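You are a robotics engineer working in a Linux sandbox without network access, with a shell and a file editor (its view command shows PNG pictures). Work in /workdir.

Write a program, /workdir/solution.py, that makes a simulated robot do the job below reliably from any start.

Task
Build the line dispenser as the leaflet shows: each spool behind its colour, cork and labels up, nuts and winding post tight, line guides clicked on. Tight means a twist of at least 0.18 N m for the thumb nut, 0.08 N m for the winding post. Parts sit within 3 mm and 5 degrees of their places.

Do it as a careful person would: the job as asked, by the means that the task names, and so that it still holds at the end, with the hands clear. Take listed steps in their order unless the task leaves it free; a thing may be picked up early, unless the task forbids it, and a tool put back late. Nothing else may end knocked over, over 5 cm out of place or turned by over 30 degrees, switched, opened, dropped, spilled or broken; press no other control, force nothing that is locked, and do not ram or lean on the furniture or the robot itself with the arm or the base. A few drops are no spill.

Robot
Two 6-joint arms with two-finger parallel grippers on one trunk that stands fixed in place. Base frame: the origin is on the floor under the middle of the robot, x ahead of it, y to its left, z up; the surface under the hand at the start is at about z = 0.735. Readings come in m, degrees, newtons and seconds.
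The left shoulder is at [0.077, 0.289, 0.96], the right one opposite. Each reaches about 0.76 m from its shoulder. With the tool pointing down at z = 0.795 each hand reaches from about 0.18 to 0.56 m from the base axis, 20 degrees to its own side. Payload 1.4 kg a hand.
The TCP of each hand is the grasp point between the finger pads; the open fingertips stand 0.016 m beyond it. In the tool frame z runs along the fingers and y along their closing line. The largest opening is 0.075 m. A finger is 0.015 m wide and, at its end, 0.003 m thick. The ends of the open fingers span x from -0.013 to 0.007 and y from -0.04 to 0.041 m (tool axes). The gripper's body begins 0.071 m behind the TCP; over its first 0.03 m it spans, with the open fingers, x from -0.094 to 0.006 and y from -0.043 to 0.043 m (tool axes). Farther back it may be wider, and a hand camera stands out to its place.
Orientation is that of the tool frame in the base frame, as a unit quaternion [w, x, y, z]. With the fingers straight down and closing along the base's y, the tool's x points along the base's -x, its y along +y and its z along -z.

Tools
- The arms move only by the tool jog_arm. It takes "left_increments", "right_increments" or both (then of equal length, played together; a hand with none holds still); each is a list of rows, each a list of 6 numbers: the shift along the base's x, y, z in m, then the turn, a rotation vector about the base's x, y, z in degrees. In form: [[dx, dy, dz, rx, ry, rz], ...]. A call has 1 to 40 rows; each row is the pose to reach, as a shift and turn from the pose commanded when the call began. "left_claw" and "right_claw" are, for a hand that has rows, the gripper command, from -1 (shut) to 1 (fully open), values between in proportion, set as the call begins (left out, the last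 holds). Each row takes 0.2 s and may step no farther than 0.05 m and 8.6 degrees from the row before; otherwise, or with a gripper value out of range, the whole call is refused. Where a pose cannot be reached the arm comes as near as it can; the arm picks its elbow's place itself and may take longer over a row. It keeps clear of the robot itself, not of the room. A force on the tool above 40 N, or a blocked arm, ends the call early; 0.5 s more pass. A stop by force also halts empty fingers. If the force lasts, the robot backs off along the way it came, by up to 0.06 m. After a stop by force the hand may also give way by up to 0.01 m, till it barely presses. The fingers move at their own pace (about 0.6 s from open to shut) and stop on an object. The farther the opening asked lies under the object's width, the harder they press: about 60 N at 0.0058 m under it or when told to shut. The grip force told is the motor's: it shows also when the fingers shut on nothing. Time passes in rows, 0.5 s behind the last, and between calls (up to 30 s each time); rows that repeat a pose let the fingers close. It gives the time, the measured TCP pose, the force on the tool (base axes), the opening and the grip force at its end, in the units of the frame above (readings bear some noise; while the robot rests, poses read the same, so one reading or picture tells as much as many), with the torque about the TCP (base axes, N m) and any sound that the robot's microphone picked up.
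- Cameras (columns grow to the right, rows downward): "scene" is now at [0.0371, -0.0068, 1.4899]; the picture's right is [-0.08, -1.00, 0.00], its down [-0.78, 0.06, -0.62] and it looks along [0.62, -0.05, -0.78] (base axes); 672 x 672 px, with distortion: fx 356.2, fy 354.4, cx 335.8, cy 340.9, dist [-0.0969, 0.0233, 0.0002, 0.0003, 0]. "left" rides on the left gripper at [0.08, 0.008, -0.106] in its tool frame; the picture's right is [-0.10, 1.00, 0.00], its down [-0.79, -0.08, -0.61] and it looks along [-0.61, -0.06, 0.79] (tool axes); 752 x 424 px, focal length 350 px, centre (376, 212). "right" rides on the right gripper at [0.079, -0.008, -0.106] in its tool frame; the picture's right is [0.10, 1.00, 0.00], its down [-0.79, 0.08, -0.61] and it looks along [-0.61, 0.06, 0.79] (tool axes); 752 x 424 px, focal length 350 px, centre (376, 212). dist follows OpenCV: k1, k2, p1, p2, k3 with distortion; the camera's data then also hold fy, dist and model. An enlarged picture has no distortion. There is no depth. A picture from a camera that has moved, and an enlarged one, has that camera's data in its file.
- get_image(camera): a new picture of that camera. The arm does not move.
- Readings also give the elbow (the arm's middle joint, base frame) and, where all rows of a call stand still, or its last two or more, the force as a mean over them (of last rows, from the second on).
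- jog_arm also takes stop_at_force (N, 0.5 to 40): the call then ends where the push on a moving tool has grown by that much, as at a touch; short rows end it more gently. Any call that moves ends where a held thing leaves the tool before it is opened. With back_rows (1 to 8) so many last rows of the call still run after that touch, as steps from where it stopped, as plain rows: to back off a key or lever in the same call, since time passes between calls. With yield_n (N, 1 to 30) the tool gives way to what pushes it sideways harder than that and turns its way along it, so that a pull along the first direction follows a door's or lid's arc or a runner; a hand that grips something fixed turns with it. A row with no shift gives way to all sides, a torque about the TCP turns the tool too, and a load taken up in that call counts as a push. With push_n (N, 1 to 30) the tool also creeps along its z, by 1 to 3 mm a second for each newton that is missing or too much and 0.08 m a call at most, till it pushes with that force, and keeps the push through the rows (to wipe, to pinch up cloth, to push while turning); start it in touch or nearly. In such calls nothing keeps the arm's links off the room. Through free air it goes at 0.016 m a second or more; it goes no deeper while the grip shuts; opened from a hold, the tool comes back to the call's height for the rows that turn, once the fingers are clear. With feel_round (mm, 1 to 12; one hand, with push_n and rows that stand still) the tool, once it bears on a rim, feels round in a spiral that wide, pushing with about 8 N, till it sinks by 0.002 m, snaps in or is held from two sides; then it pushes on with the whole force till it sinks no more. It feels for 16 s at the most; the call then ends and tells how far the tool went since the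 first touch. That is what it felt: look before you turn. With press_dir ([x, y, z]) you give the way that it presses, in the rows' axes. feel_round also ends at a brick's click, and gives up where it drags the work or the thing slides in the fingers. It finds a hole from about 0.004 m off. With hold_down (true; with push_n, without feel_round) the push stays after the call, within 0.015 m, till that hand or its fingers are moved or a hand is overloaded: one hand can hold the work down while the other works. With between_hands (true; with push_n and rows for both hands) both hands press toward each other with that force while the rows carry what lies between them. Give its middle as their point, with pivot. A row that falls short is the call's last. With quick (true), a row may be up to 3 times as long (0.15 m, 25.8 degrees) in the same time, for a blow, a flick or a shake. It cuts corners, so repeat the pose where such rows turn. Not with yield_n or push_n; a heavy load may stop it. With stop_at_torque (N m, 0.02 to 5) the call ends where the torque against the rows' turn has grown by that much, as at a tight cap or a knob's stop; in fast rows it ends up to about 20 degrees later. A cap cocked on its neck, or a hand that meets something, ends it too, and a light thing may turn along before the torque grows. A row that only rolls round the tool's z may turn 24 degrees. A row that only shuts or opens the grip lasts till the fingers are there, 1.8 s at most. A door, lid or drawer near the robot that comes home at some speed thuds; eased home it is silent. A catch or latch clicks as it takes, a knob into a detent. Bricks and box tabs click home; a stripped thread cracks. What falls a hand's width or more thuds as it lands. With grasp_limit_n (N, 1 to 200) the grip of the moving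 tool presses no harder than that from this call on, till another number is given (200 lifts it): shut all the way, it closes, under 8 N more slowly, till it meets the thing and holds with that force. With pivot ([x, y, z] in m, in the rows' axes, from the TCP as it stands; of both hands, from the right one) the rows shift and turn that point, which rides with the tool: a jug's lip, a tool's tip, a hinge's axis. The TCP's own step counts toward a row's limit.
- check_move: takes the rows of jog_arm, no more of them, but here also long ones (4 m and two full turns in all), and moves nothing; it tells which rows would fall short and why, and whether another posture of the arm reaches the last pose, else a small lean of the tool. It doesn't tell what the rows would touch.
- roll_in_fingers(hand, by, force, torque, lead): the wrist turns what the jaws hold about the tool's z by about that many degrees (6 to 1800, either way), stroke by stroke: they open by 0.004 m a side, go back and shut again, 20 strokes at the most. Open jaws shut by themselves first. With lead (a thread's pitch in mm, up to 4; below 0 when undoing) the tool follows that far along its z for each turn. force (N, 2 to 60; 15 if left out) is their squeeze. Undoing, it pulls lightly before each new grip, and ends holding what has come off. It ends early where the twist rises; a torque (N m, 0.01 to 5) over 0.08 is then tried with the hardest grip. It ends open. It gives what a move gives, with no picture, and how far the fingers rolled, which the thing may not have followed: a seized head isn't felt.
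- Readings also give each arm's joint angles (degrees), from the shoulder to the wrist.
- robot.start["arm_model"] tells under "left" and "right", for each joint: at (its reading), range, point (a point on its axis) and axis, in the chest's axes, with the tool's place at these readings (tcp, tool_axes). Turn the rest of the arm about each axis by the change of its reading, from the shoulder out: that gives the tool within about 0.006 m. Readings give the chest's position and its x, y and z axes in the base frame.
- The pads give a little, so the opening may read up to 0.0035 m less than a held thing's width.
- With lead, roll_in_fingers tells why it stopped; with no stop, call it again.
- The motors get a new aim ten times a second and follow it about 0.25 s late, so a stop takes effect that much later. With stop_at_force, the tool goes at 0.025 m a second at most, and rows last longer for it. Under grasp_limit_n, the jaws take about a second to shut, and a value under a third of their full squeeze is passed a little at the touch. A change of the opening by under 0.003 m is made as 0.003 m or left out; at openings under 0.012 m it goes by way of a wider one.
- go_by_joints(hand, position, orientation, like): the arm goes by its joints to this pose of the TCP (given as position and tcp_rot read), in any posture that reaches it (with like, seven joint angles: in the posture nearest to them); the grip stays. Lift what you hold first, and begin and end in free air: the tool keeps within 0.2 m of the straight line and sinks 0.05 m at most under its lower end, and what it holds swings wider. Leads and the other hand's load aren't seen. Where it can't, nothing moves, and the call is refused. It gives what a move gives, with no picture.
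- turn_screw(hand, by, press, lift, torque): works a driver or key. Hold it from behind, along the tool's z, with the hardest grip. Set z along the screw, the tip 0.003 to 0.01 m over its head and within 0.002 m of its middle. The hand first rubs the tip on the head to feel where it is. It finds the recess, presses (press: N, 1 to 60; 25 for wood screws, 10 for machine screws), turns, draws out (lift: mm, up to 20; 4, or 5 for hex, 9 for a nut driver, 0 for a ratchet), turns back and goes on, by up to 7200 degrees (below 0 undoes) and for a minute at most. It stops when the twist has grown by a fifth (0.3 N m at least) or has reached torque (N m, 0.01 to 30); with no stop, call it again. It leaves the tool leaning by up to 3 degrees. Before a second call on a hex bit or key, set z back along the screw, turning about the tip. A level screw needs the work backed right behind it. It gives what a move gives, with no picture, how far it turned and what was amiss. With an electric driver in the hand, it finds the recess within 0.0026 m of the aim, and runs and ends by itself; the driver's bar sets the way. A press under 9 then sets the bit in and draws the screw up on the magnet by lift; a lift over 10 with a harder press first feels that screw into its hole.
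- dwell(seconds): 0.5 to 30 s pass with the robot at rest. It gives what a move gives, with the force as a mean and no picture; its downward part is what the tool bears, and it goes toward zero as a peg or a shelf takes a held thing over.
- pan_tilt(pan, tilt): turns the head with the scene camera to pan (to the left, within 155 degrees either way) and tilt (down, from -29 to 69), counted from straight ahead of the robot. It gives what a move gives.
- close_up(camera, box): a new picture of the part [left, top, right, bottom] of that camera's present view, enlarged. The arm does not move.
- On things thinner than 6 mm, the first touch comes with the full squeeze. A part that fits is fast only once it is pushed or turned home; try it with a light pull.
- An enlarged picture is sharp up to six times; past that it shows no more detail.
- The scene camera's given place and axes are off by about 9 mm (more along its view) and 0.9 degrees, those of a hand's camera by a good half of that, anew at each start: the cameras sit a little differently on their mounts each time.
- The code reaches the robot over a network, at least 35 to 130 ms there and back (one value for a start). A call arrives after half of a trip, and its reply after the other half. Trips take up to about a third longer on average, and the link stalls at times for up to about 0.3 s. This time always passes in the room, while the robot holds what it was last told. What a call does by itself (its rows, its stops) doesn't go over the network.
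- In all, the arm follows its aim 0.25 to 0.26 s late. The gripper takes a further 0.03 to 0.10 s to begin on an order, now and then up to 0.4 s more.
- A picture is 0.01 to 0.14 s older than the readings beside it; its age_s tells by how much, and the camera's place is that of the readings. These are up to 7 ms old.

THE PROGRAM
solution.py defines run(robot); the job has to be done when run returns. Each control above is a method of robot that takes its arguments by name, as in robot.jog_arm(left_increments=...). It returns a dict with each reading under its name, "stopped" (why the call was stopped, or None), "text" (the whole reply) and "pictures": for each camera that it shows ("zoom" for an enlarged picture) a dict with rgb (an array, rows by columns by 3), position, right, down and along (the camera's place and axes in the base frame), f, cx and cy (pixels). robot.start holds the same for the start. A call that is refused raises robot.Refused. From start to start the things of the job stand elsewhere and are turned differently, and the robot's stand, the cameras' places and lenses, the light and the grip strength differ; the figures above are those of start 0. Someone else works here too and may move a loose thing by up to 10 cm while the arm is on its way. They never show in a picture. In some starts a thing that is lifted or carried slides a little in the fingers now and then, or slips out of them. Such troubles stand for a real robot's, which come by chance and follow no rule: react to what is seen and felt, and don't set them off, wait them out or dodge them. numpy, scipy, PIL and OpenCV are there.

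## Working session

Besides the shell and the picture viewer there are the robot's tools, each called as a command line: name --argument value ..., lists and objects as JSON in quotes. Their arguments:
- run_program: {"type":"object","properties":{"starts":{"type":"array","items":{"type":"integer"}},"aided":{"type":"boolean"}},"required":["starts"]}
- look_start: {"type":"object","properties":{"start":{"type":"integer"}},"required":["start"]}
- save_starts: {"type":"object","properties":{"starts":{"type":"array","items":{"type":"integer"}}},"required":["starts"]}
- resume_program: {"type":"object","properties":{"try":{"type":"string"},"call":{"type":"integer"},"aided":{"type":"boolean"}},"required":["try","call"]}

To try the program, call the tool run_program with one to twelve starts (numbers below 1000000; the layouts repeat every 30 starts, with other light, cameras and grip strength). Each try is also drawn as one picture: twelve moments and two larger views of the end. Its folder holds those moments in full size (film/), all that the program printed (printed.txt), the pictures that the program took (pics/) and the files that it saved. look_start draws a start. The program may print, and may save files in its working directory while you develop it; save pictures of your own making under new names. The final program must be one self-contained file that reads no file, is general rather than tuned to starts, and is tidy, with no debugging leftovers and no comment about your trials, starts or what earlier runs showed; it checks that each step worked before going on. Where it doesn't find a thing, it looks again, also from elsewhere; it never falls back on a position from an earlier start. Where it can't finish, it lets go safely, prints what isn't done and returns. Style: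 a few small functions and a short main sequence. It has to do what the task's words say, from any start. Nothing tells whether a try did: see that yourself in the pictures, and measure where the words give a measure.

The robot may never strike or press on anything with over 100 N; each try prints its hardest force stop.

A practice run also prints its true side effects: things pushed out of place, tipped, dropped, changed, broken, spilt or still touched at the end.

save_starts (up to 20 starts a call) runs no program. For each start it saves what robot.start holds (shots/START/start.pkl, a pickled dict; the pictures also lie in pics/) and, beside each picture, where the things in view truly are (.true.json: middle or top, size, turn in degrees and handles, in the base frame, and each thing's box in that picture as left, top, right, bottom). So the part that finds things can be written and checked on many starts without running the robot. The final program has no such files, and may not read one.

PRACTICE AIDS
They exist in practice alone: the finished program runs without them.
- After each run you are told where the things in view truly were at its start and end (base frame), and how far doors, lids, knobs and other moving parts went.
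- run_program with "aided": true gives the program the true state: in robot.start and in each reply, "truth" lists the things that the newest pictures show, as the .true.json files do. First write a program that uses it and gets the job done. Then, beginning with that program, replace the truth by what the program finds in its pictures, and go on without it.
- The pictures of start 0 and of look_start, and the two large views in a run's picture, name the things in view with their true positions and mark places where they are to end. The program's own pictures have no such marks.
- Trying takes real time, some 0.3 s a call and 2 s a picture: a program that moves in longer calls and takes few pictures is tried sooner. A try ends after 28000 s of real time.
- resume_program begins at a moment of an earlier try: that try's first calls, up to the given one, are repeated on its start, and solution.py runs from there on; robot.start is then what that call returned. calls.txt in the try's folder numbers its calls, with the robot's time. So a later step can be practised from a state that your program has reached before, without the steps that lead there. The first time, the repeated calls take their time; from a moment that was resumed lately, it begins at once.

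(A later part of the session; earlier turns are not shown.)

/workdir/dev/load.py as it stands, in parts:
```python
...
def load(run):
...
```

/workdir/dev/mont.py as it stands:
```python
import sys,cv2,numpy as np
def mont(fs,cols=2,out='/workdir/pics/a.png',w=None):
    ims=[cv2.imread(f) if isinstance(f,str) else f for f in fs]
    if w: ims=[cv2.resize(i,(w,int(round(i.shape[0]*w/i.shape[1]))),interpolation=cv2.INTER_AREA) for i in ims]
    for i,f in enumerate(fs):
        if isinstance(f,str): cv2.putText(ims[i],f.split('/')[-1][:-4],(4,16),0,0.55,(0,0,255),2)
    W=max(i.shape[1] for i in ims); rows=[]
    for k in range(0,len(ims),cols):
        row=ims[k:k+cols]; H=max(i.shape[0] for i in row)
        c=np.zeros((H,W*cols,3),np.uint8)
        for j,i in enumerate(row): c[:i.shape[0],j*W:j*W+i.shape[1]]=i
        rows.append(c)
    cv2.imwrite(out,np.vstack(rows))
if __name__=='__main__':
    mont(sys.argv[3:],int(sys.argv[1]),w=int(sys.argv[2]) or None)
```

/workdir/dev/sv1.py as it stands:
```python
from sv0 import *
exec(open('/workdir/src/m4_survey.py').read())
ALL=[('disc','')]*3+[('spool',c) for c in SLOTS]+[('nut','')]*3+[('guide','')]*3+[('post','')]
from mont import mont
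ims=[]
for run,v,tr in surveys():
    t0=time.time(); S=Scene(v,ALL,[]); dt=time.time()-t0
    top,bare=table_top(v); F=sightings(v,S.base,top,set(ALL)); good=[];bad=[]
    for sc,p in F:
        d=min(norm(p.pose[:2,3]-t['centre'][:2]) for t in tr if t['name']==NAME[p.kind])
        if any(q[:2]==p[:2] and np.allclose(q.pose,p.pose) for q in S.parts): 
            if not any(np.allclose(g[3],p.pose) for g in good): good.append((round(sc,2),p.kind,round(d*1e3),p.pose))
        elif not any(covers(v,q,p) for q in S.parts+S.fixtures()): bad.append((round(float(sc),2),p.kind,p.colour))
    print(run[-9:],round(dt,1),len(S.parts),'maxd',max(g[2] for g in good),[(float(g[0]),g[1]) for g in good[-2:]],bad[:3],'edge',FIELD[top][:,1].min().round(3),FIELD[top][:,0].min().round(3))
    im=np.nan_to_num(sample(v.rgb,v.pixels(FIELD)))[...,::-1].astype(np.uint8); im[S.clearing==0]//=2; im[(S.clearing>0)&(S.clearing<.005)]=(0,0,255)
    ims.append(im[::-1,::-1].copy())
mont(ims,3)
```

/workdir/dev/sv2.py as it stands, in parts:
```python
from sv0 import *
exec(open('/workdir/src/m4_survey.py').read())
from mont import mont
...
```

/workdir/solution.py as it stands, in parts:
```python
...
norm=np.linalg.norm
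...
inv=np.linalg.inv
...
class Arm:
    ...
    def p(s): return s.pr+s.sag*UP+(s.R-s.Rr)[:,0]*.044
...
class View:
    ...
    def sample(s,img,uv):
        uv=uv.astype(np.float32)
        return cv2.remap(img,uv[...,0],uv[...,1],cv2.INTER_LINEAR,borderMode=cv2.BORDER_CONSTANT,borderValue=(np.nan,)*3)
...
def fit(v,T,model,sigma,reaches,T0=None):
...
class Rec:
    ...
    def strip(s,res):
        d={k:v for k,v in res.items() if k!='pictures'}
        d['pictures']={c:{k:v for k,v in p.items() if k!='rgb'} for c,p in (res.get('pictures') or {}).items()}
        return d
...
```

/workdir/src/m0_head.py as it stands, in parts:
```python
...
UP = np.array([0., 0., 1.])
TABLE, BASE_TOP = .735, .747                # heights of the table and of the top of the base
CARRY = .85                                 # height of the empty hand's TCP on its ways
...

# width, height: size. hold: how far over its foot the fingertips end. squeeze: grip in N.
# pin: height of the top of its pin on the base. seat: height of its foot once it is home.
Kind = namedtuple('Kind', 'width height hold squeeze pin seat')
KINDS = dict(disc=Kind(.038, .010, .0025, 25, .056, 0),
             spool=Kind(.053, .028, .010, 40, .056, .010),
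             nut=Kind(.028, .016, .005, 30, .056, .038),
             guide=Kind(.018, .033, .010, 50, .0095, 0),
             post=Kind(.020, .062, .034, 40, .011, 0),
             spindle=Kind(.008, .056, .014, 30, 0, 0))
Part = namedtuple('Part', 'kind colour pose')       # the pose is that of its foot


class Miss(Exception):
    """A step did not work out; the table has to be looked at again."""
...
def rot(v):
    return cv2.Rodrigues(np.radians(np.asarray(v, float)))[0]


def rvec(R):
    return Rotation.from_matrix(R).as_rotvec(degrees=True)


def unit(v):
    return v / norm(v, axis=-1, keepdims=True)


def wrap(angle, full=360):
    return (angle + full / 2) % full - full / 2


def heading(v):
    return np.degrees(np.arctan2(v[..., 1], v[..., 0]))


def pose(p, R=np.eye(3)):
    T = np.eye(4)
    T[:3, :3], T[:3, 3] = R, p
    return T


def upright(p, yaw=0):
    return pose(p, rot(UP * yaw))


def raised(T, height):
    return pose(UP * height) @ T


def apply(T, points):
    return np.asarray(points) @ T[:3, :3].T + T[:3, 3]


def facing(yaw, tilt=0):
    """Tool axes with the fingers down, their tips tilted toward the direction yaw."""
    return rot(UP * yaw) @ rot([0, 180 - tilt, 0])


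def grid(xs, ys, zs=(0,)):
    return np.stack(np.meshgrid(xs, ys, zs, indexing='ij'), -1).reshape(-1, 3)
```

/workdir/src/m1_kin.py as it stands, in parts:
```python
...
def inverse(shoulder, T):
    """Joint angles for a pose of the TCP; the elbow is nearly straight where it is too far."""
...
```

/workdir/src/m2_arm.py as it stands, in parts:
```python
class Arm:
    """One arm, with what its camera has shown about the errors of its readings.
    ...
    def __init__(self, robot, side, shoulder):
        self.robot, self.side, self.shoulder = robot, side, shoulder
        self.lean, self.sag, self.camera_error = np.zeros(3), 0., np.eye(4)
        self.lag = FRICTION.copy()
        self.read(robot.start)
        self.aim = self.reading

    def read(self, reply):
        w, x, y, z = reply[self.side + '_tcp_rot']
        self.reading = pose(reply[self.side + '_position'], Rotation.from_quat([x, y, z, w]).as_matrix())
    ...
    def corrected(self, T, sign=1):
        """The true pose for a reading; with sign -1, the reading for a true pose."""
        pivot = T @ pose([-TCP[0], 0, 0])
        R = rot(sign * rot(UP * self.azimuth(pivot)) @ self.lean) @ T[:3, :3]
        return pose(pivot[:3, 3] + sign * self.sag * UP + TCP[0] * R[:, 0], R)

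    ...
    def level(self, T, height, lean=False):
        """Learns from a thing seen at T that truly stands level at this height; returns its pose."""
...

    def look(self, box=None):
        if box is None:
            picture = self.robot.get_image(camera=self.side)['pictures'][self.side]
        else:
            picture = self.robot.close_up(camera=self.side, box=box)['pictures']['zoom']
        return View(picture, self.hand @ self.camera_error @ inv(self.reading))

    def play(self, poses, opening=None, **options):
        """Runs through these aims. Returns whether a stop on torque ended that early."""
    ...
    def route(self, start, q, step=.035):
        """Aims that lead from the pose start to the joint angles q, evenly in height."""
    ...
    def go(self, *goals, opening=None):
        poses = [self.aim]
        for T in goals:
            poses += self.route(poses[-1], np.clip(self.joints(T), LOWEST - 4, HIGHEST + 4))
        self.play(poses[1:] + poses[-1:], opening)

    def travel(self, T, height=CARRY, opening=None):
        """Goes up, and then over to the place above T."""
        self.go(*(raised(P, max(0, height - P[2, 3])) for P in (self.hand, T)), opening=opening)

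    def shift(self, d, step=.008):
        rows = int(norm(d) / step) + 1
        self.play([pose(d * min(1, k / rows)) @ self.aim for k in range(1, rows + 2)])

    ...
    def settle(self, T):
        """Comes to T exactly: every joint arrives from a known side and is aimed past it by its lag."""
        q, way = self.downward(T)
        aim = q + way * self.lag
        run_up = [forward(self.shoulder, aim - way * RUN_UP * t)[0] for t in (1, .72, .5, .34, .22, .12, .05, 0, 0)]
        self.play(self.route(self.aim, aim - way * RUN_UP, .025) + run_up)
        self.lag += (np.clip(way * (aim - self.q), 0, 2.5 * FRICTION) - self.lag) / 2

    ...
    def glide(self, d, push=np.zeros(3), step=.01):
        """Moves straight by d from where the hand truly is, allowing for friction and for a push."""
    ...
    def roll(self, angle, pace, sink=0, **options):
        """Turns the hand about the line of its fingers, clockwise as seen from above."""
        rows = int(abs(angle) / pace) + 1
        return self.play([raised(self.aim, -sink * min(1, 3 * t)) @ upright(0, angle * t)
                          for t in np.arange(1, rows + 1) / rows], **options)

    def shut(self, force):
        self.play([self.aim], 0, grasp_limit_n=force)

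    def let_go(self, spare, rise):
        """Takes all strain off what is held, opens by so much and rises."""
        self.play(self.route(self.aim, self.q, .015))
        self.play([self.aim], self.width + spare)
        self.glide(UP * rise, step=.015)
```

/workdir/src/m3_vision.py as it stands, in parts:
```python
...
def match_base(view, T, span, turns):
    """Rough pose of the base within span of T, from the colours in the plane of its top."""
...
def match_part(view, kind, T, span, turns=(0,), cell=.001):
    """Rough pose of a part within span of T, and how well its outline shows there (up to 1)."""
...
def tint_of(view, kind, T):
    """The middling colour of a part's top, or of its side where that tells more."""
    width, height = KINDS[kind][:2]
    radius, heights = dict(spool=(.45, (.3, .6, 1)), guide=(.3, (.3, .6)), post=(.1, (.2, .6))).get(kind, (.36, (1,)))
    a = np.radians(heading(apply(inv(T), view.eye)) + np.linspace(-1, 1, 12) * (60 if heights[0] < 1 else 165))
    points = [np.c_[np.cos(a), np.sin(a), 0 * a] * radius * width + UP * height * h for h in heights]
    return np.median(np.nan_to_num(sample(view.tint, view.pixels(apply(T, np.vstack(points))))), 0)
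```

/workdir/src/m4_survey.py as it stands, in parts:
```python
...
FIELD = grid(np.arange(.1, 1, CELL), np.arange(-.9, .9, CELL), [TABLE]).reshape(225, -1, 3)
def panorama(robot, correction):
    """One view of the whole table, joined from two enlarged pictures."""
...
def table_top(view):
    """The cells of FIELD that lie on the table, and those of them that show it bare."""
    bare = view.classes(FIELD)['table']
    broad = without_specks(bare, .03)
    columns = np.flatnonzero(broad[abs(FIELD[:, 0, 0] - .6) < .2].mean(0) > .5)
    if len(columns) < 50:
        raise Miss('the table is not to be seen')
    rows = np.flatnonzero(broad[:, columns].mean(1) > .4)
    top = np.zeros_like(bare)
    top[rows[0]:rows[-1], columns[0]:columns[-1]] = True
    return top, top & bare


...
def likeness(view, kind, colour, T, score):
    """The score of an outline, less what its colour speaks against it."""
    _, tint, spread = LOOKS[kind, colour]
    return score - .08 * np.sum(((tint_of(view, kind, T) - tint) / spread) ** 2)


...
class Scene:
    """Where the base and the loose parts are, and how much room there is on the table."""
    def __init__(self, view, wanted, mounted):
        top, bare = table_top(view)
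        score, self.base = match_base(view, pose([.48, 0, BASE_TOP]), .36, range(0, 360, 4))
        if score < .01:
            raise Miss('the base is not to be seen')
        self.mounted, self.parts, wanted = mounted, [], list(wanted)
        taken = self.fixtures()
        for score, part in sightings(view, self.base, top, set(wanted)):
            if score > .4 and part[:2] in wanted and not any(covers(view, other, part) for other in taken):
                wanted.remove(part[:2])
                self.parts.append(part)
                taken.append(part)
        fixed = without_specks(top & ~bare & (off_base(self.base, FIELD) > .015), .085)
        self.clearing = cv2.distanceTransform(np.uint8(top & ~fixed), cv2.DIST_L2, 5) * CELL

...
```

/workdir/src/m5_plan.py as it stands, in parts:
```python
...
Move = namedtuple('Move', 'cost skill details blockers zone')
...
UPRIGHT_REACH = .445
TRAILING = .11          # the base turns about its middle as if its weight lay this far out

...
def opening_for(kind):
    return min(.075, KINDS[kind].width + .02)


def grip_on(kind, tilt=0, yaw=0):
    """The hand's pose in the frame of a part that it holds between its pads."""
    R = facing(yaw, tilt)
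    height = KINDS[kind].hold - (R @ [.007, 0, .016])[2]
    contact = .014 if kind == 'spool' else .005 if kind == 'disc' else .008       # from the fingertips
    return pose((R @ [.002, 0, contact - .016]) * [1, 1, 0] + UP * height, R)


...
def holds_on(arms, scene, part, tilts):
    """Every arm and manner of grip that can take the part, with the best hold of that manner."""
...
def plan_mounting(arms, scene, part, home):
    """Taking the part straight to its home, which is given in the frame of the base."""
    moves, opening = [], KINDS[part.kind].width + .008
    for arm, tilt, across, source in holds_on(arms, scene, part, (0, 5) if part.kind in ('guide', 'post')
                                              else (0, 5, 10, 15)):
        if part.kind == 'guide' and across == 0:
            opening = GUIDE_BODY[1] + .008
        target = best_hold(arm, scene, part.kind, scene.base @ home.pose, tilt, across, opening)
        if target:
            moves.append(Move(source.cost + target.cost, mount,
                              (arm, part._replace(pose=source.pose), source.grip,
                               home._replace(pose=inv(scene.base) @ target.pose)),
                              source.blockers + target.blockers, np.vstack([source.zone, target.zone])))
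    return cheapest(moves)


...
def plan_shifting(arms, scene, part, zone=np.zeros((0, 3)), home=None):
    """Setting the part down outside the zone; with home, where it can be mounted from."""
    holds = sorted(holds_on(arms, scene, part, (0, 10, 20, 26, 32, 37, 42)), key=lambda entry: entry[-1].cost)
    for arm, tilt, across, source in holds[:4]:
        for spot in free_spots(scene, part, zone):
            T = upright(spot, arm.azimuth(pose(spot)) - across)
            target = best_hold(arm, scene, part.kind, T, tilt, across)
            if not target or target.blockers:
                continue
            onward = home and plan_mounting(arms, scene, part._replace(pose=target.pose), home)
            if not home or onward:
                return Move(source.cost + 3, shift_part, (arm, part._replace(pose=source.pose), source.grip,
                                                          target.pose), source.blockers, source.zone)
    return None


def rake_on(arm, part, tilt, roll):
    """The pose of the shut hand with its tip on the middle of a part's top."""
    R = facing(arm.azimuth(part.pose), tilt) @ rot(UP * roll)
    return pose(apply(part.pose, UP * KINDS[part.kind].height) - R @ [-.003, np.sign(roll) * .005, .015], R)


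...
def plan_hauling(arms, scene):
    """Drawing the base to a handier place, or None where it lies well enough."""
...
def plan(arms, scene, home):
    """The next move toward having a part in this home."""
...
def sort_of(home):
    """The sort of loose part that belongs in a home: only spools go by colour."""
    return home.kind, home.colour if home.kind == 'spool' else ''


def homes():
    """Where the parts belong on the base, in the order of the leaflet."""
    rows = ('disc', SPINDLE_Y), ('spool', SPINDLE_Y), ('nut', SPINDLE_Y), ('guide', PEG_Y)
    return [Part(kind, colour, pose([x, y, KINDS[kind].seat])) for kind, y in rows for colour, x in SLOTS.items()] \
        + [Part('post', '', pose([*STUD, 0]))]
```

```bash
cd /workdir/src
python - <<'E'
s=open('m0_head.py').read()
a=s.index('# width, height'); b=s.index('Part = ')
s=s[:a]+'''# width, height: size. hold: how far over its foot the fingertips end. squeeze: grip in N.
# Heights over the base: of the top of its pin, of its foot when put on (rest) and when home (seat).
Kind = namedtuple('Kind', 'width height hold squeeze pin rest seat', defaults=(0, 0, 0))
KINDS = dict(disc=Kind(.038, .010, .0025, 25, .056, 0, 0),
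             spool=Kind(.053, .028, .010, 40, .056, .010, .010),
             nut=Kind(.028, .016, .005, 30, .056, .045, .038),
             guide=Kind(.018, .033, .010, 50, .0095, 0, 0),
             post=Kind(.020, .062, .034, 40, .011, .004, 0),
             spindle=Kind(.008, .056, .014, 30))
TIGHT = dict(nut=.22, post=.12)                     # twists in N m at which turning stops
'''+s[b:]
open('m0_head.py','w').write(s)
s=open('m5_plan.py').read()
s=s.replace('''    moves, opening = [], KINDS[part.kind].width + .008
    for arm, tilt, across, source in holds_on(arms, scene, part, (0, 5) if part.kind in ('guide', 'post')
                                              else (0, 5, 10, 15)):
        if part.kind == 'guide' and across == 0:
            opening = GUIDE_BODY[1] + .008
''','''    moves, tilts = [], (0, 5) if part.kind in ('guide', 'post') else (0, 5, 10, 15)
    for arm, tilt, across, source in holds_on(arms, scene, part, tilts):
        opening = (GUIDE_BODY[1] if part.kind == 'guide' and not across else KINDS[part.kind].width) + .008
''')
s=s.replace("(0, 10, 20, 26, 32, 37, 42)","TILTS").replace("TRAILING = .11 ","TILTS = (0, 10, 20, 26, 32, 37, 42)\nTRAILING = .11 ")
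open('m5_plan.py','w').write(s)
s=open('m2_arm.py').read()
s=s.replace('''        self.aim = self.reading

    def read''','''        self.aim = self.reading
        self.camera = View(robot.start['pictures'][side], inv(self.reading))      # in the tool frame

    def read''')
s=s.replace('''    def look(self, box=None):
        if box is None:
            picture = self.robot.get_image(camera=self.side)['pictures'][self.side]
        else:
''','''    def look(self, closely_at=None):
        """A view through the hand's camera, or an enlarged one round a point in the tool frame."""
        if closely_at is None:
            picture = self.robot.get_image(camera=self.side)['pictures'][self.side]
        else:
            middle = np.clip(self.camera.pixels(closely_at), 100, np.array(self.camera.rgb.shape[1::-1]) - 100)
            box = np.int32(np.r_[middle - 100, middle + 100]).tolist()
''')
open('m2_arm.py','w').write(s)
E
cat > m6_skills.py <<'E'

# ---------------------------------------------------------------- seeing with the hands

def fingertip(view, shade, hand, side, opening):
    """The pixel of one dark fingertip, or None where it does not stand out."""
    xs, ys = np.arange(.034, -.022, -.0002), side * (opening / 2 + np.arange(-.014, .024, .0002))
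    pixels = view.pixels(apply(hand, grid(xs, ys, [.016]))).reshape(len(xs), -1, 2)
    dark = cv2.morphologyEx(np.uint8(sample(shade, pixels) < .66), cv2.MORPH_OPEN, np.ones((5, 5)))
    patches = cv2.connectedComponents(dark)[1]
    if not patches.any():
        return None
    finger = patches == np.bincount(patches[patches > 0]).argmax()
    end = finger.any(1).argmax()
    if not 0 < end < len(xs) - 20 or not 0 < finger[end + 4].sum() <= 28:
        return None
    return pixels[end, round(np.flatnonzero(finger[end + 4]).mean())]


def find_camera_error(arm):
    """How the camera truly sits on the hand, from where it sees the fingertips at three openings."""
    shots, tips, pixels = [], [], []
    for opening in (.075, .05, .025):
        arm.play([arm.aim], opening)
        view = arm.look()
        grey = cv2.GaussianBlur(view.rgb.mean(-1), (0, 0), .7)
        shots.append((grey / np.median(grey[:140]), arm.width))
    behind = np.maximum(np.max([grey for grey, _ in shots], 0), .8)
    for grey, opening in shots:
        for side in (-1, 1):
            pixel = fingertip(view, grey / behind, arm.hand, side, opening)
            if pixel is not None:
                tips.append([.0065, side * (opening / 2 + .0015), .014])
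                pixels.append(pixel)
    if len(tips) < 5:
        return None
    camera = inv(arm.hand) @ view.pose

    def error(x):
        return camera @ pose(x[:3] / 1e3, rot(x[3:])) @ inv(camera)

    def misses(x):
        return view.pixels(apply(arm.hand @ inv(error(x)), tips)) - pixels

    x = least_squares(lambda x: np.r_[misses(x).ravel() / .4, x / [5, 5, 7, .6, .8, .8]], np.zeros(6),
                      loss='soft_l1').x
    note('cal', arm.side, x, abs(misses(x)).max(1))  #D
    return error(x) @ arm.camera_error if np.sort(abs(misses(x)).max(1))[4] < 1 else None


def find_base(arm, guess, span=0):
    """The base as the hand's camera sees it. With span, it is first sought that far round the guess."""
    view = arm.look()
    if span:
        guess = match_base(view, guess, span, range(-8, 9, 4))[1]
    T, support = fit(view, 'base', guess, [.02, .02, .02, .1, .1, .1], (24, 16, 8, 4, 3))
    keep(view, 'base', guess, T, support)  #D
    if support < 40 or T[2, 2] < .98:
        raise Miss('the base is not where it was')
    T = arm.level(T, BASE_TOP, lean=True)
    note('base', support, T[:2, 3] * 1e3, heading(T[:3, 0]), 'lean', arm.lean[:2], 'sag', arm.sag * 1e3)  #D
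    return T


def find_part(view, part, span, heights, doubt):
    """The exact pose of a part that is within span of its pose, at about one of these heights over it."""
    score, T = max((match_part(view, part.kind, raised(part.pose, height), span, range(-18, 19, 6))
                    for height in heights), key=lambda match: match[0])
    T, support = fit(view, part.kind, T, doubt, [int(reach * (view.f / 350) ** .7) for reach in (4, 3, 2)])
    note(part.kind, 'score', score, 'like', likeness(view, *sort_of(part), T, score), support, tint_of(view, part.kind, T), 'moved', (T[:3, 3] - part.pose[:3, 3]) * 1e3, rvec(T[:3, :3] @ part.pose[:3, :3].T))  #D
    keep(view, part.kind, part.pose, T, support)  #D
    if likeness(view, *sort_of(part), T, score) < .15 or support < 40:
        raise Miss(f'the {part.kind} is not where it was')
    return T


def find_standing(arm, part, T, span):
    """A loose part as the hand's camera sees it, sought within span of T."""
    heights = (0, -.008, .008, -.016, .016) if span else (0,)
    seen = find_part(arm.look(), part._replace(pose=T), span or .008, heights, [.003, .003, .005, .02, .02, .1])
    return arm.level(seen, T[2, 3])


def find_held(arm, part, held):
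    """The pose of the carried part in the tool frame, measured anew since it may have slid."""
    if arm.width < .4 * KINDS[part.kind].width:
        raise Miss(f'the {part.kind} has slipped out')
    view = arm.look(apply(held, UP * KINDS[part.kind].height / 2))
    seen = find_part(view, part._replace(pose=arm.hand @ held), .008, (0, -.006, .006),
                     [.004, .004, .005, .06, .06, .02])
    note('held', (inv(arm.hand) @ seen)[:3, 3] * 1e3, 'w', arm.width, truth(arm, part.kind, seen))  #D
    return inv(arm.hand) @ seen


def get_ready(arm, scene):
    """Learns how the camera sits and how the arm leans. Returns how far off the survey was."""
    for y in (.27, .2, .36):
        arm.go(pose([.27, y * np.sign(arm.shoulder[1]), .87], facing(0, -18)))
        error = find_camera_error(arm)
        if error is not None:
            arm.camera_error = error
            break
    azimuth, radius = arm.azimuth(scene.base), np.clip(arm.radius(scene.base) - .1, .25, .38)
    arm.go(pose(arm.shoulder + rot(UP * azimuth) @ [radius, 0, -.04], facing(azimuth)))
    return find_base(arm, find_base(arm, scene.base, .06))[:3, 3] - scene.base[:3, 3]


# ---------------------------------------------------------------- handling

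def hover(arm, goal, T, locate, within):
    """Settles the hand at goal(T), with T measured anew by locate until the two agree. Returns T."""
    for attempt in range(8):
        arm.settle(goal(T))
        T = locate(T, 0)
        off = arm.hand[:3, 3] - goal(T)[:3, 3], rvec(arm.hand[:3, :3] @ goal(T)[:3, :3].T)
        note('  off', off[0] * 1e3, off[1])  #D
        if max(norm(off[0][:2]) / within, abs(off[0][2]) / .005, norm(off[1]) / 2) < 1 + attempt / 5:
            return T
    raise Miss('the hand does not come to rest in its place')


def seize(arm, part, grip, locate):
    """Closes the hand round a thing whose pose locate measures. Returns that pose."""
    kind = KINDS[part.kind]
    arm.travel(part.pose @ grip, opening=opening_for(part.kind))
    T = hover(arm, lambda T: raised(T @ grip, kind.height - kind.hold + .012), locate(part.pose, .035), locate, .0025)
    for attempt in range(3):
        gap = arm.hand[2, 3] - (T @ grip)[2, 3]
        if attempt and gap > .008:
            raise Miss(f'something is in the way beside the {part.kind}')
        if gap > .0012:
            arm.shift(-gap * UP)
    arm.shut(kind.squeeze)
    note('shut', arm.width, (inv(T @ grip) @ arm.hand)[:3, 3] * 1e3)  #D
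    if not .5 * kind.width < arm.width < kind.width + .003:
        raise Miss(f'the {part.kind} is not between the fingers')
    return T


def pick_up(arm, part, grip):
    """Lifts a loose part. Returns the pose that it had on the table, and its pose in the tool frame."""
    T = seize(arm, part, grip, lambda T, span: find_standing(arm, part, T, span))
    held = inv(arm.hand) @ T
    if part.kind == 'guide':                # the pads turn it square
        held = pose(held[:3, 3], inv(grip)[:3, :3])
    held[1, 3] = 0
    arm.glide(UP * .03)
    return T, held


def put_down(arm, part, held, T):
    """Stands the carried part on the table at T, feeling for the table."""
    hand = T @ inv(held)
    arm.travel(hand, CARRY + KINDS[part.kind].hold)
    arm.settle(raised(hand, .018))
    for _ in range(9):
        before = arm.hand[2, 3]
        arm.shift(-.006 * UP)
        if before - arm.hand[2, 3] < .002:
            break
    note('down', (arm.hand @ held)[:3, 3] * 1e3, truth(arm, part.kind, arm.hand @ held, True))  #D
    arm.let_go(.02, KINDS[part.kind].height + .02)


def shift_part(arm, scene, part, grip, target):
    T, held = pick_up(arm, part, grip)
    off = T[:3, 3] - part.pose[:3, 3]
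    put_down(arm, part, held, pose(off) @ target)
    return off


def push_on(arm, kind, base, held):
    """Lowers the lined-up part onto its pin. Returns whether it went on."""
    start = arm.hand

    def height():
        return (inv(base) @ arm.hand @ held)[2, 3]

    def press(force, farther=0):
        arm.press(raised(start, arm.hand[2, 3] - start[2, 3] - farther), force)
        note('  press', force, 'h', height() * 1e3, 'xy', (arm.hand - start)[:2, 3] * 1e3, 'snap' in arm.text)  #D

    arm.shift(UP * (KINDS[kind].pin - .003 - height()), .003)
    if kind == 'guide':
        for force in (4, 8, 12, 16, 20):
            press(force)
            if 'heard' in arm.text and 'snap' in arm.text:
                return True
        return False
    press(3)
    if height() > KINDS[kind].pin - .004:
        return False
    for _ in range(3):
        if height() > KINDS[kind].rest + .002:
            press(1, height() - KINDS[kind].rest)
    return True


def mount(arm, scene, part, grip, home):
    """Takes a loose part, puts it on its pin and sees that it sits there."""
    kind = KINDS[part.kind]
    origin, held = pick_up(arm, part, grip)
    over_pin = raised(home.pose, kind.pin - kind.seat + .006)
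    try:
        arm.travel(scene.base @ over_pin @ inv(held), CARRY + kind.hold)
        base = find_base(arm, scene.base, .035)
        for aside in ((0, 0), (0, 0), (1, 0), (-1, 0), (0, 1), (0, -1), (2, 0), (-2, 0)):
            held = find_held(arm, part, held)
            goal = pose(inv(base)[:3, :3] @ rot(UP * arm.azimuth(arm.hand)) @ [*aside, 0] * .0015) @ over_pin @ inv(held)
            base = hover(arm, lambda T: T @ goal, base, lambda T, span: find_base(arm, T), .0008)
            note('lined', aside, truth(arm, part.kind, arm.hand @ held, False, inv(base) @ arm.hand @ held))  #D
            if push_on(arm, part.kind, base, held):
                break
            arm.glide(UP * .012)
        else:
            raise Miss(f'the {part.kind} does not go onto its pin')
    except Miss:
        if arm.width > .4 * kind.width:
            put_down(arm, part, held, origin)
        raise
    arm.let_go(.009, CARRY - arm.hand[2, 3])
    if abs(height_on_pin(arm, home, base, kind.rest) - kind.rest) > .004:
        raise Miss(f'the {part.kind} does not sit in its place')
    scene.mounted.append(home)
    return origin[:3, 3] - part.pose[:3, 3]


def height_on_pin(arm, home, base, expected):
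    """How high over the base a part is seen on its pin."""
    arm.play([arm.aim], .075)
    base = find_base(arm, base, .015)
    T = raised(base @ home.pose, expected - home.pose[2, 3])
    view = arm.look(apply(inv(arm.hand), T[:3, 3] + UP * KINDS[home.kind].height / 2))
    seen = inv(base) @ find_part(view, home._replace(pose=T), 0, np.arange(-.008, .012, .001),
                                 [.0005, .0005, .004, .02, .02, .05])
    note('sits', (seen - home.pose)[:3, 3] * 1e3, truth(arm, home.kind, T, False, seen))  #D
    return seen[2, 3]


def tighten(arm, scene, home):
    """Screws a nut or the post down, stroke by stroke, until two strokes running meet its seat."""
    kind, base, stops = KINDS[home.kind], scene.base, 0
    azimuth = arm.azimuth(base @ home.pose)

    def over(base, yaw, height=0):
        return upright(apply(base, home.pose[:3, 3]) + UP * (height + .001), azimuth + yaw) @ grip_on(home.kind)

    arm.travel(over(base, 0), CARRY + .02, opening=kind.width + .035)
    base = find_base(arm, base, .035)
    off = base[:3, 3] - scene.base[:3, 3]
    arm.go(over(base, 100, .04))
    for stroke in range(24):
        for attempt in range(4):
            arm.settle(over(base, 100))
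            if attempt == 0 and stroke % 4 == 0:
                base = find_base(arm, base, .015)
            if norm((arm.hand - over(base, 100))[:3, 3]) < .003:
                break
        arm.shut(kind.squeeze)
        if arm.width < .5 * kind.width:
            raise Miss(f'the {home.kind} is not between the fingers')
        q6 = arm.q[5]  #D
        stops = stops + 1 if arm.roll(200, 10, sink=.002, stop_at_torque=TIGHT[home.kind]) else 0
        note('stroke', stroke, attempt, 'w', arm.width, 'rolled', arm.q[5] - q6, 'stops', stops, (arm.hand - over(base, 100))[:3, 3] * 1e3)  #D
        arm.let_go(.035, .015 if stops < 2 else CARRY + .02 - arm.hand[2, 3])
        if stops == 2:
            break
        arm.roll(wrap(heading(-arm.aim[:3, 0]) - azimuth) - 100, 22)
    arm.go(over(base, 0, .06))
    if stops < 2 or height_on_pin(arm, home, base, kind.seat) > kind.seat + .0025:
        raise Miss(f'the {home.kind} is not tight')
    return off


def haul(arm, scene, handle, grip, way):
    """Draws the base over the table by one of its spindles."""
    at = inv(scene.base) @ handle.pose
    T = seize(arm, handle, grip, lambda T, span: find_base(arm, T @ inv(at), span) @ at)
    start, length = arm.reading, norm(way)
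    for _ in range(int(length / .01) + 10):
        done = (arm.reading - start)[:3, 3] @ unit(way)
        note('  haul', done * 1e3, (arm.reading - start)[:3, 3] * 1e3, inverse(arm.shoulder, arm.aim) - arm.q, arm.width)  #D
        if done > length - .006 or arm.width < .5 * KINDS[handle.kind].width:
            break
        ahead = pose(unit(way) * min(done + .02, length)) @ start
        ahead[:3, :3] = rot(UP * (arm.azimuth(ahead) - arm.azimuth(start))) @ start[:3, :3]
        strain = inverse(arm.shoulder, arm.aim) - arm.q
        arm.play(arm.route(arm.aim, inverse(arm.shoulder, ahead) + strain, .02))
    arm.let_go(.02, .06)
    return T[:3, 3] - handle.pose[:3, 3]


def rake(arm, scene, part, tilt, roll, pull):
    """Draws a far part nearer with the tip of the shut fingers on its top."""
    def tip_on(T):
        return rake_on(arm, part._replace(pose=T), tilt, roll)

    def locate(T, span):
        return find_standing(arm, part, T, span)

    arm.travel(pose(unit(pull) * .03) @ tip_on(part.pose), opening=.004)
    T = hover(arm, lambda T: raised(tip_on(T), .02), locate(part.pose, .035), locate, .004)
    arm.glide((tip_on(T) - arm.hand)[:3, 3] - .002 * UP)
    arm.glide(-.002 * UP, -5 * UP)
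    start = arm.hand
    while (arm.hand - start)[:3, 3] @ unit(pull) < norm(pull) and start[2, 3] - arm.hand[2, 3] < .005:
        before = arm.hand
        arm.glide(unit(pull) * .02, unit(pull) * 2.5 - 5 * UP)
        note('  rake', (arm.hand - start)[:3, 3] * 1e3, truth(arm, part.kind, arm.hand, True))  #D
        if norm((arm.hand - before)[:3, 3]) < .004:
            break
    arm.glide(UP * .06)
    return T[:3, 3] - part.pose[:3, 3]
E
cat > m7_main.py <<'E'

# ---------------------------------------------------------------- the job

class Job:
    """The two arms, what has been mounted, and what is known about the head camera's error."""

    def __init__(self, robot):
        self.robot, self.mounted, self.offset = robot, [], np.zeros(3)
        self.arms = [Arm(robot, side, shoulder) for side, shoulder in zip(('left', 'right'), SHOULDERS)]
        self.unready, self.right_edge = list(self.arms), None

    def park(self):
        """Swings both arms out of the view; the right one stays over the table, clear of what is beside it."""
        swing = np.degrees(np.arcsin(np.clip((-self.right_edge - .32) / .27, 0, .87)))
        for arm, azimuth, radius in zip(self.arms, (60, -swing), (.26, .22)):
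            T = pose(arm.shoulder + rot(UP * azimuth) @ [radius, 0, -.01], facing(azimuth))
            if norm((arm.aim - arm.corrected(T, -1))[:3]) > .05:
                arm.travel(T, CARRY + .02, opening=.075)

    def survey(self):
        if self.right_edge is None:
            self.robot.pan_tilt(pan=0, tilt=58)
            self.right_edge = FIELD[table_top(panorama(self.robot, pose(0)))[0]][:, 1].min()
        self.park()
        wanted = [sort_of(home) for home in homes()[len(self.mounted):]]
        scene = Scene(panorama(self.robot, pose(self.offset)), wanted, self.mounted)
        note('SCENE', scene.base[:2, 3] * 1e3, heading(scene.base[:3, 0]), len(scene.parts), 'of', len(wanted), 'offset', self.offset * 1e3, clock(self.robot))  #D
        return scene

    def make(self, move, scene):
        """Makes a move and learns from it how far off the survey was."""
        note('MOVE', move.skill.__name__, move.details[0].side, *describe(move))  #D
        arm, *details = move.details
        try:
            self.offset += move.skill(arm, scene, *details) / 2
        except Miss:
            arm.let_go(.02, max(.02, CARRY - arm.hand[2, 3]))
            raise

    def finish(self, home):
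        """Works until this part is mounted and, if it is to be, tight. Returns what stood in the way."""
        count, misses = len(self.mounted) + 1, []
        for _ in range(25):
            try:
                mark(self)  #D
                scene = self.survey()
                if self.unready:
                    self.make(Move(0, get_ready, self.unready[:1], [], None), scene)
                    del self.unready[0]
                    continue
                if len(self.mounted) < count:
                    move = plan(self.arms, scene, home)
                else:
                    arm = min(self.arms, key=lambda arm: arm.radius(scene.base @ home.pose))
                    move = plan_hauling(self.arms, scene) or Move(0, tighten, (arm, home), [], None)
                self.make(move, scene)
                if move.skill is (tighten if home.kind in TIGHT else mount):
                    return None
            except (Miss, self.robot.Refused) as miss:
                note('MISS', miss)  #D
                misses.append(miss)
                if len(misses) == 6:
                    break
        return misses[-1] if misses else 'it takes too many moves'


def run(robot):
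    job, steps = Job(robot), homes()
    for done, home in enumerate(steps):
        trouble = job.finish(home)
        if trouble:
            print(f'Stopped: {trouble}. Not done:', ', '.join(f'{p.colour} {p.kind}'.strip() for p in steps[done:]))
            break
    else:
        print('The line dispenser is built.')
    job.park()
E
cat > dbg.py <<'E'

# ---- development only ----
import pickle as _pk, traceback as _tb
np.set_printoptions(precision=2, suppress=True, linewidth=200)
_NAME=dict(disc='brake disc',spool='suture spool',nut='thumb nut',guide='line guide',post='winding post')
_KEPT=[]; _R=[]
def note(*a): print(*[round(float(x),4 if abs(x)<.08 else 2) if isinstance(x,(float,np.floating)) else x for x in a],flush=True)
def clock(r): return f't={r.time} call={r.n} pics={r.pics}'
def keep(view,kind,guess,T,n): _KEPT.append(dict(pic=_R[0].pics,call=_R[0].n,pose=view.pose,f=view.f,centre=view.centre,kind=kind,guess=guess,T=T,n=n,truth=_R[0].truth))
def describe(m):
    out=[]
    for d in m.details[1:]:
        if isinstance(d,Part): out+=[d.kind,d.colour,d.pose[:2,3]*1e3,round(float(heading(d.pose[:3,0])))]
        elif isinstance(d,np.ndarray) and d.shape==(4,4): out+=['tilt',round(np.degrees(np.arccos(-d[2,2])))] if d[2,2]<0 else ['to',d[:2,3]*1e3]
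        else: out.append(d)
    return out
def truth(arm,kind,T,fresh=False,rel=None):
    r=_R[0]
    if not r.aided: return ''
    if fresh: arm.look()
    ts=[t for t in r.truth or [] if t['name']==_NAME[kind]]
    if not ts: return 'T none'
    t=min(ts,key=lambda t:norm(np.array(t['centre'])-T[:3,3])); b=[x for x in r.truth if x['name']=='dispenser base']
    if rel is not None and b:
        B=upright([*b[0]['centre'][:2],BASE_TOP],b[0]['yaw']); c=apply(inv(B),t['centre'])-UP*KINDS[kind].height/2
        return f"T-est {(c-rel[:3,3])*1e3} tilt {t['tilt']} yaw {wrap(t['yaw']-b[0]['yaw'],180)}"
    return f"T {t['centre']} tilt {t['tilt']}"
class _Rec:
    def __init__(s,robot):
        s.r=robot; s.start=robot.start; s.Refused=robot.Refused; s.n=globals().get('CALL0',0); s.pics=0; s.time=0; s.truth=robot.start.get('truth'); s.aided=s.truth is not None; s.log=[]
    def __getattr__(s,name):
        f=getattr(s.r,name)
        def g(**kw):
            s.n+=1
            try: res=f(**kw)
            except s.Refused as e: note('REFUSED',name,str(e)[:300]); s.n-=1; raise
            s.pics+=len(res.get('pictures') or {}); s.time=res.get('time',s.time)
            if res.get('pictures'): s.truth=res.get('truth')
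            for l in res['text'].split('\n'):
                if 'heard' in l or 'out of reach' in l or (l.startswith('stopped') and 'torque grew' not in l): note('  !!',s.n,l[:200])
            s.log.append((s.n,name,{k:v for k,v in kw.items() if 'increments' not in k},{k:v for k,v in res.items() if k not in('pictures','text')},{c:{k:v for k,v in p.items() if k!='rgb'} for c,p in (res.get('pictures') or {}).items()}))
            return res
        return g
_MARKS={}
def mark(job):
    r=_R[0]; arms=[{k:(v if k!='camera' else dict(v.__dict__,rgb=np.zeros((424,752,0)))) for k,v in a.__dict__.items() if k!='robot'} for a in job.arms]
    d={k:v for k,v in job.__dict__.items() if k not in('robot','arms','unready','mounted')}
    _MARKS[r.n]=_pk.dumps(dict(arms=arms,job=d,mounted=[tuple(p) for p in job.mounted],unready=len(job.unready))); note('---- mark',r.n)
_run=run
def run(robot):
    global Job,homes
    r=_Rec(robot); _R.append(r)
    try:
        if 'STATE' not in globals(): return _run(r)
        S=_pk.loads(STATE); job=Job.__new__(Job); job.__dict__.update(S['job']); job.robot=r; job.arms=[]
        for d in S['arms']:
            a=Arm.__new__(Arm); a.__dict__.update(d); a.robot=r; a.camera=View.__new__(View); a.camera.__dict__.update(d['camera']); job.arms.append(a)
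        job.mounted=[Part(*p) for p in S['mounted']]; job.unready=job.arms[2-S['unready']:]
        if 'experiment' in globals(): return experiment(job)
        for home in homes()[len(job.mounted):][:globals().get('STEPS',99)]:
            t=job.finish(home)
            if t: print('Stopped',t); break
        job.park()
    finally:
        note('END',clock(r)); _pk.dump(dict(log=r.log,kept=_KEPT,marks=_MARKS),open('log.pkl','wb'))
E
cat > mk.py <<'E'
"""mk.py final | dev [RUN CALL [STEPS]] [x=experiment.py]"""
import sys,re,pickle,glob,py_compile
src=''.join(open(f).read() for f in sorted(glob.glob('/workdir/src/m[0-9]_*.py')))
args=[a for a in sys.argv[2:] if '=' not in a]
if sys.argv[1]=='final': src=''.join(l for l in src.splitlines(True) if not l.rstrip().endswith('#D'))
else:
    src+=open('/workdir/src/dbg.py').read()
    if args:
        run=glob.glob(f'/workdir/runs/{args[0]}*')[0]
        src+=f"STATE={pickle.load(open(run+'/log.pkl','rb'))['marks'][int(args[1])]!r}\nCALL0={int(args[1])}\n"
        if len(args)>2: src+=f'STEPS={args[2]}\n'
    for a in sys.argv[2:]:
        if a.startswith('x='): src+=open(a[2:]).read()
open('/workdir/solution.py','w').write(src); py_compile.compile('/workdir/solution.py',doraise=True); print(len(src.splitlines()),'lines')
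E
python mk.py dev; python -m pyflakes ../solution.py 2>&1 | head
```

```text
1319 lines
python3.13: No module named pyflakes
```

run_program --starts '[9]' --aided true

```text
start 9: the program crashed; ended at 8 s after 18 calls; force stops 0; side effects: none; picture: runs/026_start9/film.png
truly, at the start (base frame, m): dispenser base middle [0.497, 0.045, 0.769], turned -88.0 degrees; brake disc middle [0.627, -0.074, 0.74], turned -98.0 degrees; suture spool middle [0.54, 0.329, 0.749], turned -106.0 degrees; brake disc middle [0.547, 0.414, 0.74], turned 177.0 degrees; suture spool middle [0.583, 0.241, 0.749], turned -64.0 degrees; brake disc middle [0.665, 0.056, 0.74], turned -173.0 degrees; suture spool middle [0.41, 0.252, 0.749], turned -52.0 degrees; thumb nut middle [0.496, -0.213, 0.747], turned 3.0 degrees; line guide middle [0.406, -0.217, 0.755], turned -79.0 degrees; thumb nut middle [0.499, -0.283, 0.747], turned 3.0 degrees; line guide middle [0.408, -0.269, 0.755], turned -99.0 degrees; thumb nut middle [0.502, -0.353, 0.747], turned 3.0 degrees; line guide middle [0.411, -0.321, 0.755], turned -82.0 degrees; winding post middle [0.418, -0.372, 0.77], turned 3.0 degrees; fittings tray middle [0.449, -0.29, 0.74], turned -87.0 degrees
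truly, at the end (base frame, m): dispenser base middle [0.497, 0.045, 0.769], turned -88.0 degrees; brake disc middle [0.627, -0.074, 0.74], turned -98.0 degrees; suture spool middle [0.54, 0.329, 0.749], turned -106.0 degrees; brake disc middle [0.547, 0.414, 0.74], turned 177.0 degrees; suture spool middle [0.583, 0.241, 0.749], turned -64.0 degrees; brake disc middle [0.665, 0.056, 0.74], turned -173.0 degrees; suture spool middle [0.41, 0.252, 0.749], turned -52.0 degrees; thumb nut middle [0.496, -0.213, 0.747], turned 3.0 degrees; line guide middle [0.406, -0.217, 0.755], turned -79.0 degrees; thumb nut middle [0.499, -0.283, 0.747], turned 3.0 degrees; line guide middle [0.408, -0.269, 0.755], turned -99.0 degrees; thumb nut middle [0.502, -0.353, 0.747], turned 3.0 degrees; line guide middle [0.411, -0.321, 0.755], turned -82.0 degrees; winding post middle [0.418, -0.372, 0.77], turned 3.0 degrees; fittings tray middle [0.449, -0.29, 0.74], turned -87.0 degrees
---- mark 0
MISS the table is not to be seen
---- mark 3
MISS the table is not to be seen
---- mark 6
MISS the table is not to be seen
---- mark 9
MISS the table is not to be seen
---- mark 12
MISS the table is not to be seen
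---- mark 15
MISS the table is not to be seen
Stopped: the table is not to be seen. Not done: blue disc, yellow disc, brown disc, blue spool, yellow spool, brown spool, blue nut, yellow nut, brown nut, blue guide, yellow guide, brown guide, post
END t=7.6 call=18 pics=12
Traceback (most recent call last):
  File "solution.py", line 1308, in run
    if 'STATE' not in globals(): return _run(r)
                                        ~~~~^^^
  File "solution.py", line 1254, in run
    job.park()
    ~~~~~~~~^^
  File "solution.py", line 1192, in park
    swing = np.degrees(np.arcsin(np.clip((-self.right_edge - .32) / .27, 0, .87)))
                                          ^^^^^^^^^^^^^^^^
TypeError: bad operand type for unary -: 'NoneType'
```

```bash
cd /workdir/src
python - <<'E'
s=open('m7_main.py').read()
s=s.replace('''        if self.right_edge is None:
            self.robot.pan_tilt(pan=0, tilt=58)
            self.right_edge = FIELD[table_top(panorama(self.robot, pose(0)))[0]][:, 1].min()
''','').replace("list(self.arms), None","list(self.arms), 0\n        robot.pan_tilt(pan=0, tilt=58)").replace('''        note('SCENE',''','''        self.right_edge = min(self.right_edge, scene.right_edge)
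        note('SCENE', self.right_edge,''')
open('m7_main.py','w').write(s)
s=open('m4_survey.py').read()
s=s.replace('''        fixed = without''','''        self.right_edge = FIELD[top][:, 1].min()
        fixed = without''')
open('m4_survey.py','w').write(s)
E
python mk.py dev; cd ../dev; python mont.py 2 500 $(ls ../runs/026_start9/pics/*zoom.png | head -2)
```

```text
1319 lines
```

View /workdir/pics/a.png

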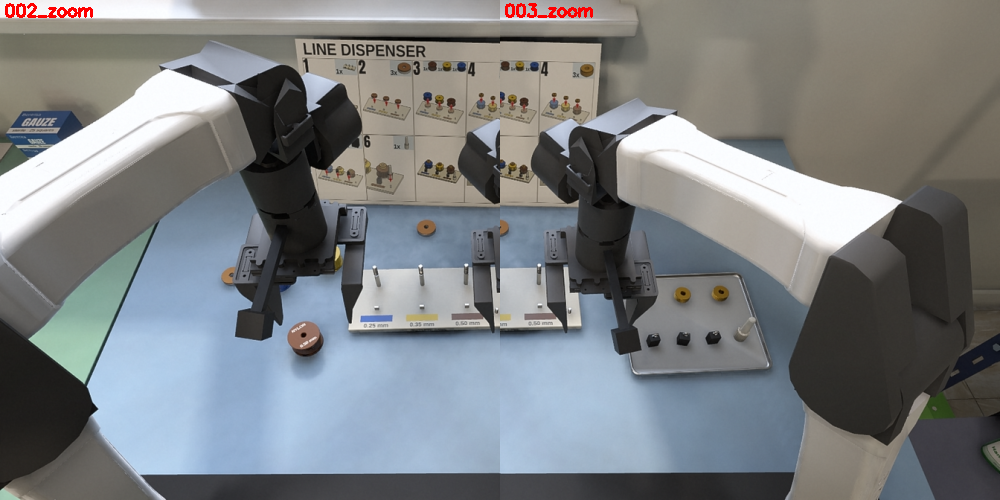

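```bash
cd /workdir/src
sed -i 's/broad\[abs(FIELD\[:, 0, 0\] - .6) < .2\].mean(0) > .5)/broad[FIELD[:, 0, 0] > .45].mean(0) > .2)/' m4_survey.py
cd ../dev; python sv1.py | sed 's/\[(.*edge/ edge/'; cd ../src; python mk.py dev
```

```text
_start128 3.6 13 maxd 25  edge -0.504 0.2
_start162 4.9 13 maxd 9  edge -0.4 0.176
_start194 4.7 13 maxd 9  edge -0.404 0.188
_start231 5.1 13 maxd 24  edge -0.672 0.18
_start263 5.1 13 maxd 17  edge -0.512 0.18
_start296 4.5 13 maxd 34  edge -0.576 0.2
5_start32 4.3 13 maxd 30  edge -0.476 0.204
_start328 4.7 13 maxd 19  edge -0.508 0.2
5_start64 4.8 13 maxd 9  edge -0.784 0.2
5_start95 4.2 13 maxd 5  edge -0.592 0.188
1319 lines
```

run_program --starts '[9]' --aided true

```text
start 9: the program ran to its end; ended at 361 s after 186 calls; force stops 0; side effects: none; picture: runs/027_start9/film.png
truly, at the start (base frame, m): dispenser base middle [0.497, 0.045, 0.769], turned -88.0 degrees; brake disc middle [0.627, -0.074, 0.74], turned -98.0 degrees; suture spool middle [0.54, 0.329, 0.749], turned -106.0 degrees; brake disc middle [0.547, 0.414, 0.74], turned 177.0 degrees; suture spool middle [0.583, 0.241, 0.749], turned -64.0 degrees; brake disc middle [0.665, 0.056, 0.74], turned -173.0 degrees; suture spool middle [0.41, 0.252, 0.749], turned -52.0 degrees; thumb nut middle [0.496, -0.213, 0.747], turned 3.0 degrees; line guide middle [0.406, -0.217, 0.755], turned -79.0 degrees; thumb nut middle [0.499, -0.283, 0.747], turned 3.0 degrees; line guide middle [0.408, -0.269, 0.755], turned -99.0 degrees; thumb nut middle [0.502, -0.353, 0.747], turned 3.0 degrees; line guide middle [0.411, -0.321, 0.755], turned -82.0 degrees; winding post middle [0.418, -0.372, 0.77], turned 3.0 degrees; fittings tray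 middle [0.449, -0.29, 0.74], turned -87.0 degrees
truly, at the end (base frame, m): dispenser base middle [0.361, -0.001, 0.769], turned -62.0 degrees; brake disc middle [0.38, 0.023, 0.752], turned -79.0 degrees; suture spool middle [0.54, 0.329, 0.749], turned -106.0 degrees; brake disc middle [0.343, 0.094, 0.752], turned 77.0 degrees; suture spool middle [0.583, 0.241, 0.749], turned -64.0 degrees; brake disc middle [0.665, 0.056, 0.74], turned -173.0 degrees; suture spool middle [0.41, 0.252, 0.749], turned -52.0 degrees; thumb nut middle [0.496, -0.213, 0.747], turned 3.0 degrees; line guide middle [0.406, -0.217, 0.755], turned -79.0 degrees; thumb nut middle [0.499, -0.283, 0.747], turned 3.0 degrees; line guide middle [0.408, -0.269, 0.755], turned -99.0 degrees; thumb nut middle [0.502, -0.353, 0.747], turned 3.0 degrees; line guide middle [0.411, -0.321, 0.755], turned -82.0 degrees; winding post middle [0.418, -0.372, 0.77], turned 3.0 degrees; fittings tray middle [0.449, -0.29, 0.74], turned -87.0 degrees
0.23 2.24] sag -1.83
  off [ 1.46 -0.62  0.69] [-0.14 -0.15 -0.31]
base 170 [359.59  -6.89] -65.39 lean [0.25 2.25] sag -1.72
  off [-0.07 -0.09  0.91] [ 0.07  0.15 -0.11]
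lined (0, 0) T-est [ 0.61 -0.28 -0.91] tilt 0 yaw -17.0
  press 3 h 45.08 xy [-0.59  0.69] False
  press 1 h 0.12 xy [-0.3  0.6] False
base 186 [359.78  -6.32] -65.36 lean [0.16 2.29] sag -3.42
disc score 0.64 like 0.63 89 [-0.24  0.44  0.54] moved [-0.41  0.59  0.36] [-0.06  0.05  0.02]
sits [-0.71 -0.13  0.36] T-est [ 0.44  0.17 -0.36] tilt 0 yaw -17.0
---- mark 137
SCENE -0.59 [363.  -3.] -64.0 11 of 11 offset [  3.55 -17.55   0.  ] t=234.7 call=140 pics=51
MOVE shift_part left disc  [663.  55.] -22 tilt 42 to [460. 132.]
disc score 0.2 like -2.27 19 [0. 0. 0.] moved [10.46 -0.31  1.39] [0.32 0.29 0.01]
MISS the disc is not where it was
---- mark 145
SCENE -0.59 [363.  -3.] -64.0 11 of 11 offset [  3.55 -17.55   0.  ] t=255.9 call=148 pics=54
MOVE shift_part left disc  [663.  55.] -22 tilt 42 to [460. 132.]
disc score 0.19 like -2.28 18 [0. 0. 0.] moved [12.22 -1.    1.16] [0.35 0.34 0.01]
MISS the disc is not where it was
---- mark 153
SCENE -0.59 [363.  -3.] -64.0 11 of 11 offset [  3.55 -17.55   0.  ] t=277.2 call=156 pics=57
MOVE shift_part left disc  [663.  55.] -22 tilt 42 to [460. 132.]
disc score 0.22 like -2.25 19 [0. 0. 0.] moved [10.22 -0.63  1.18] [0.44 0.28 0.01]
MISS the disc is not where it was
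---- mark 161
SCENE -0.59 [363.  -3.] -64.0 11 of 11 offset [  3.55 -17.55   0.  ] t=298.5 call=164 pics=60
MOVE shift_part left disc  [663.  55.] -22 tilt 42 to [460. 132.]
disc score 0.15 like -2.32 16 [0. 0. 0.] moved [20.02 -4.09 -7.72] [0.17 0.31 0.02]
MISS the disc is not where it was
---- mark 169
SCENE -0.59 [363.  -3.] -64.0 11 of 11 offset [  3.55 -17.55   0.  ] t=320.1 call=172 pics=63
MOVE shift_part left disc  [663.  55.] -22 tilt 42 to [460. 132.]
disc score 0.27 like -0.4 27 [-0.13  0.2   0.24] moved [9.17 0.38 2.53] [-0.03 -0.09  0.02]
MISS the disc is not where it was
---- mark 177
SCENE -0.59 [363.  -3.] -64.0 11 of 11 offset [  3.55 -17.55   0.  ] t=340.1 call=180 pics=66
MOVE shift_part left disc  [663.  55.] -22 tilt 42 to [460. 132.]
disc score 0.27 like -0.39 25 [-0.13  0.2   0.24] moved [2.95 2.78 7.26] [0.87 0.16 0.16]
MISS the disc is not where it was
Stopped: the disc is not where it was. Not done: brown disc, blue spool, yellow spool, brown spool, blue nut, yellow nut, brown nut, blue guide, yellow guide, brown guide, post
END t=360.8 call=186 pics=67
```

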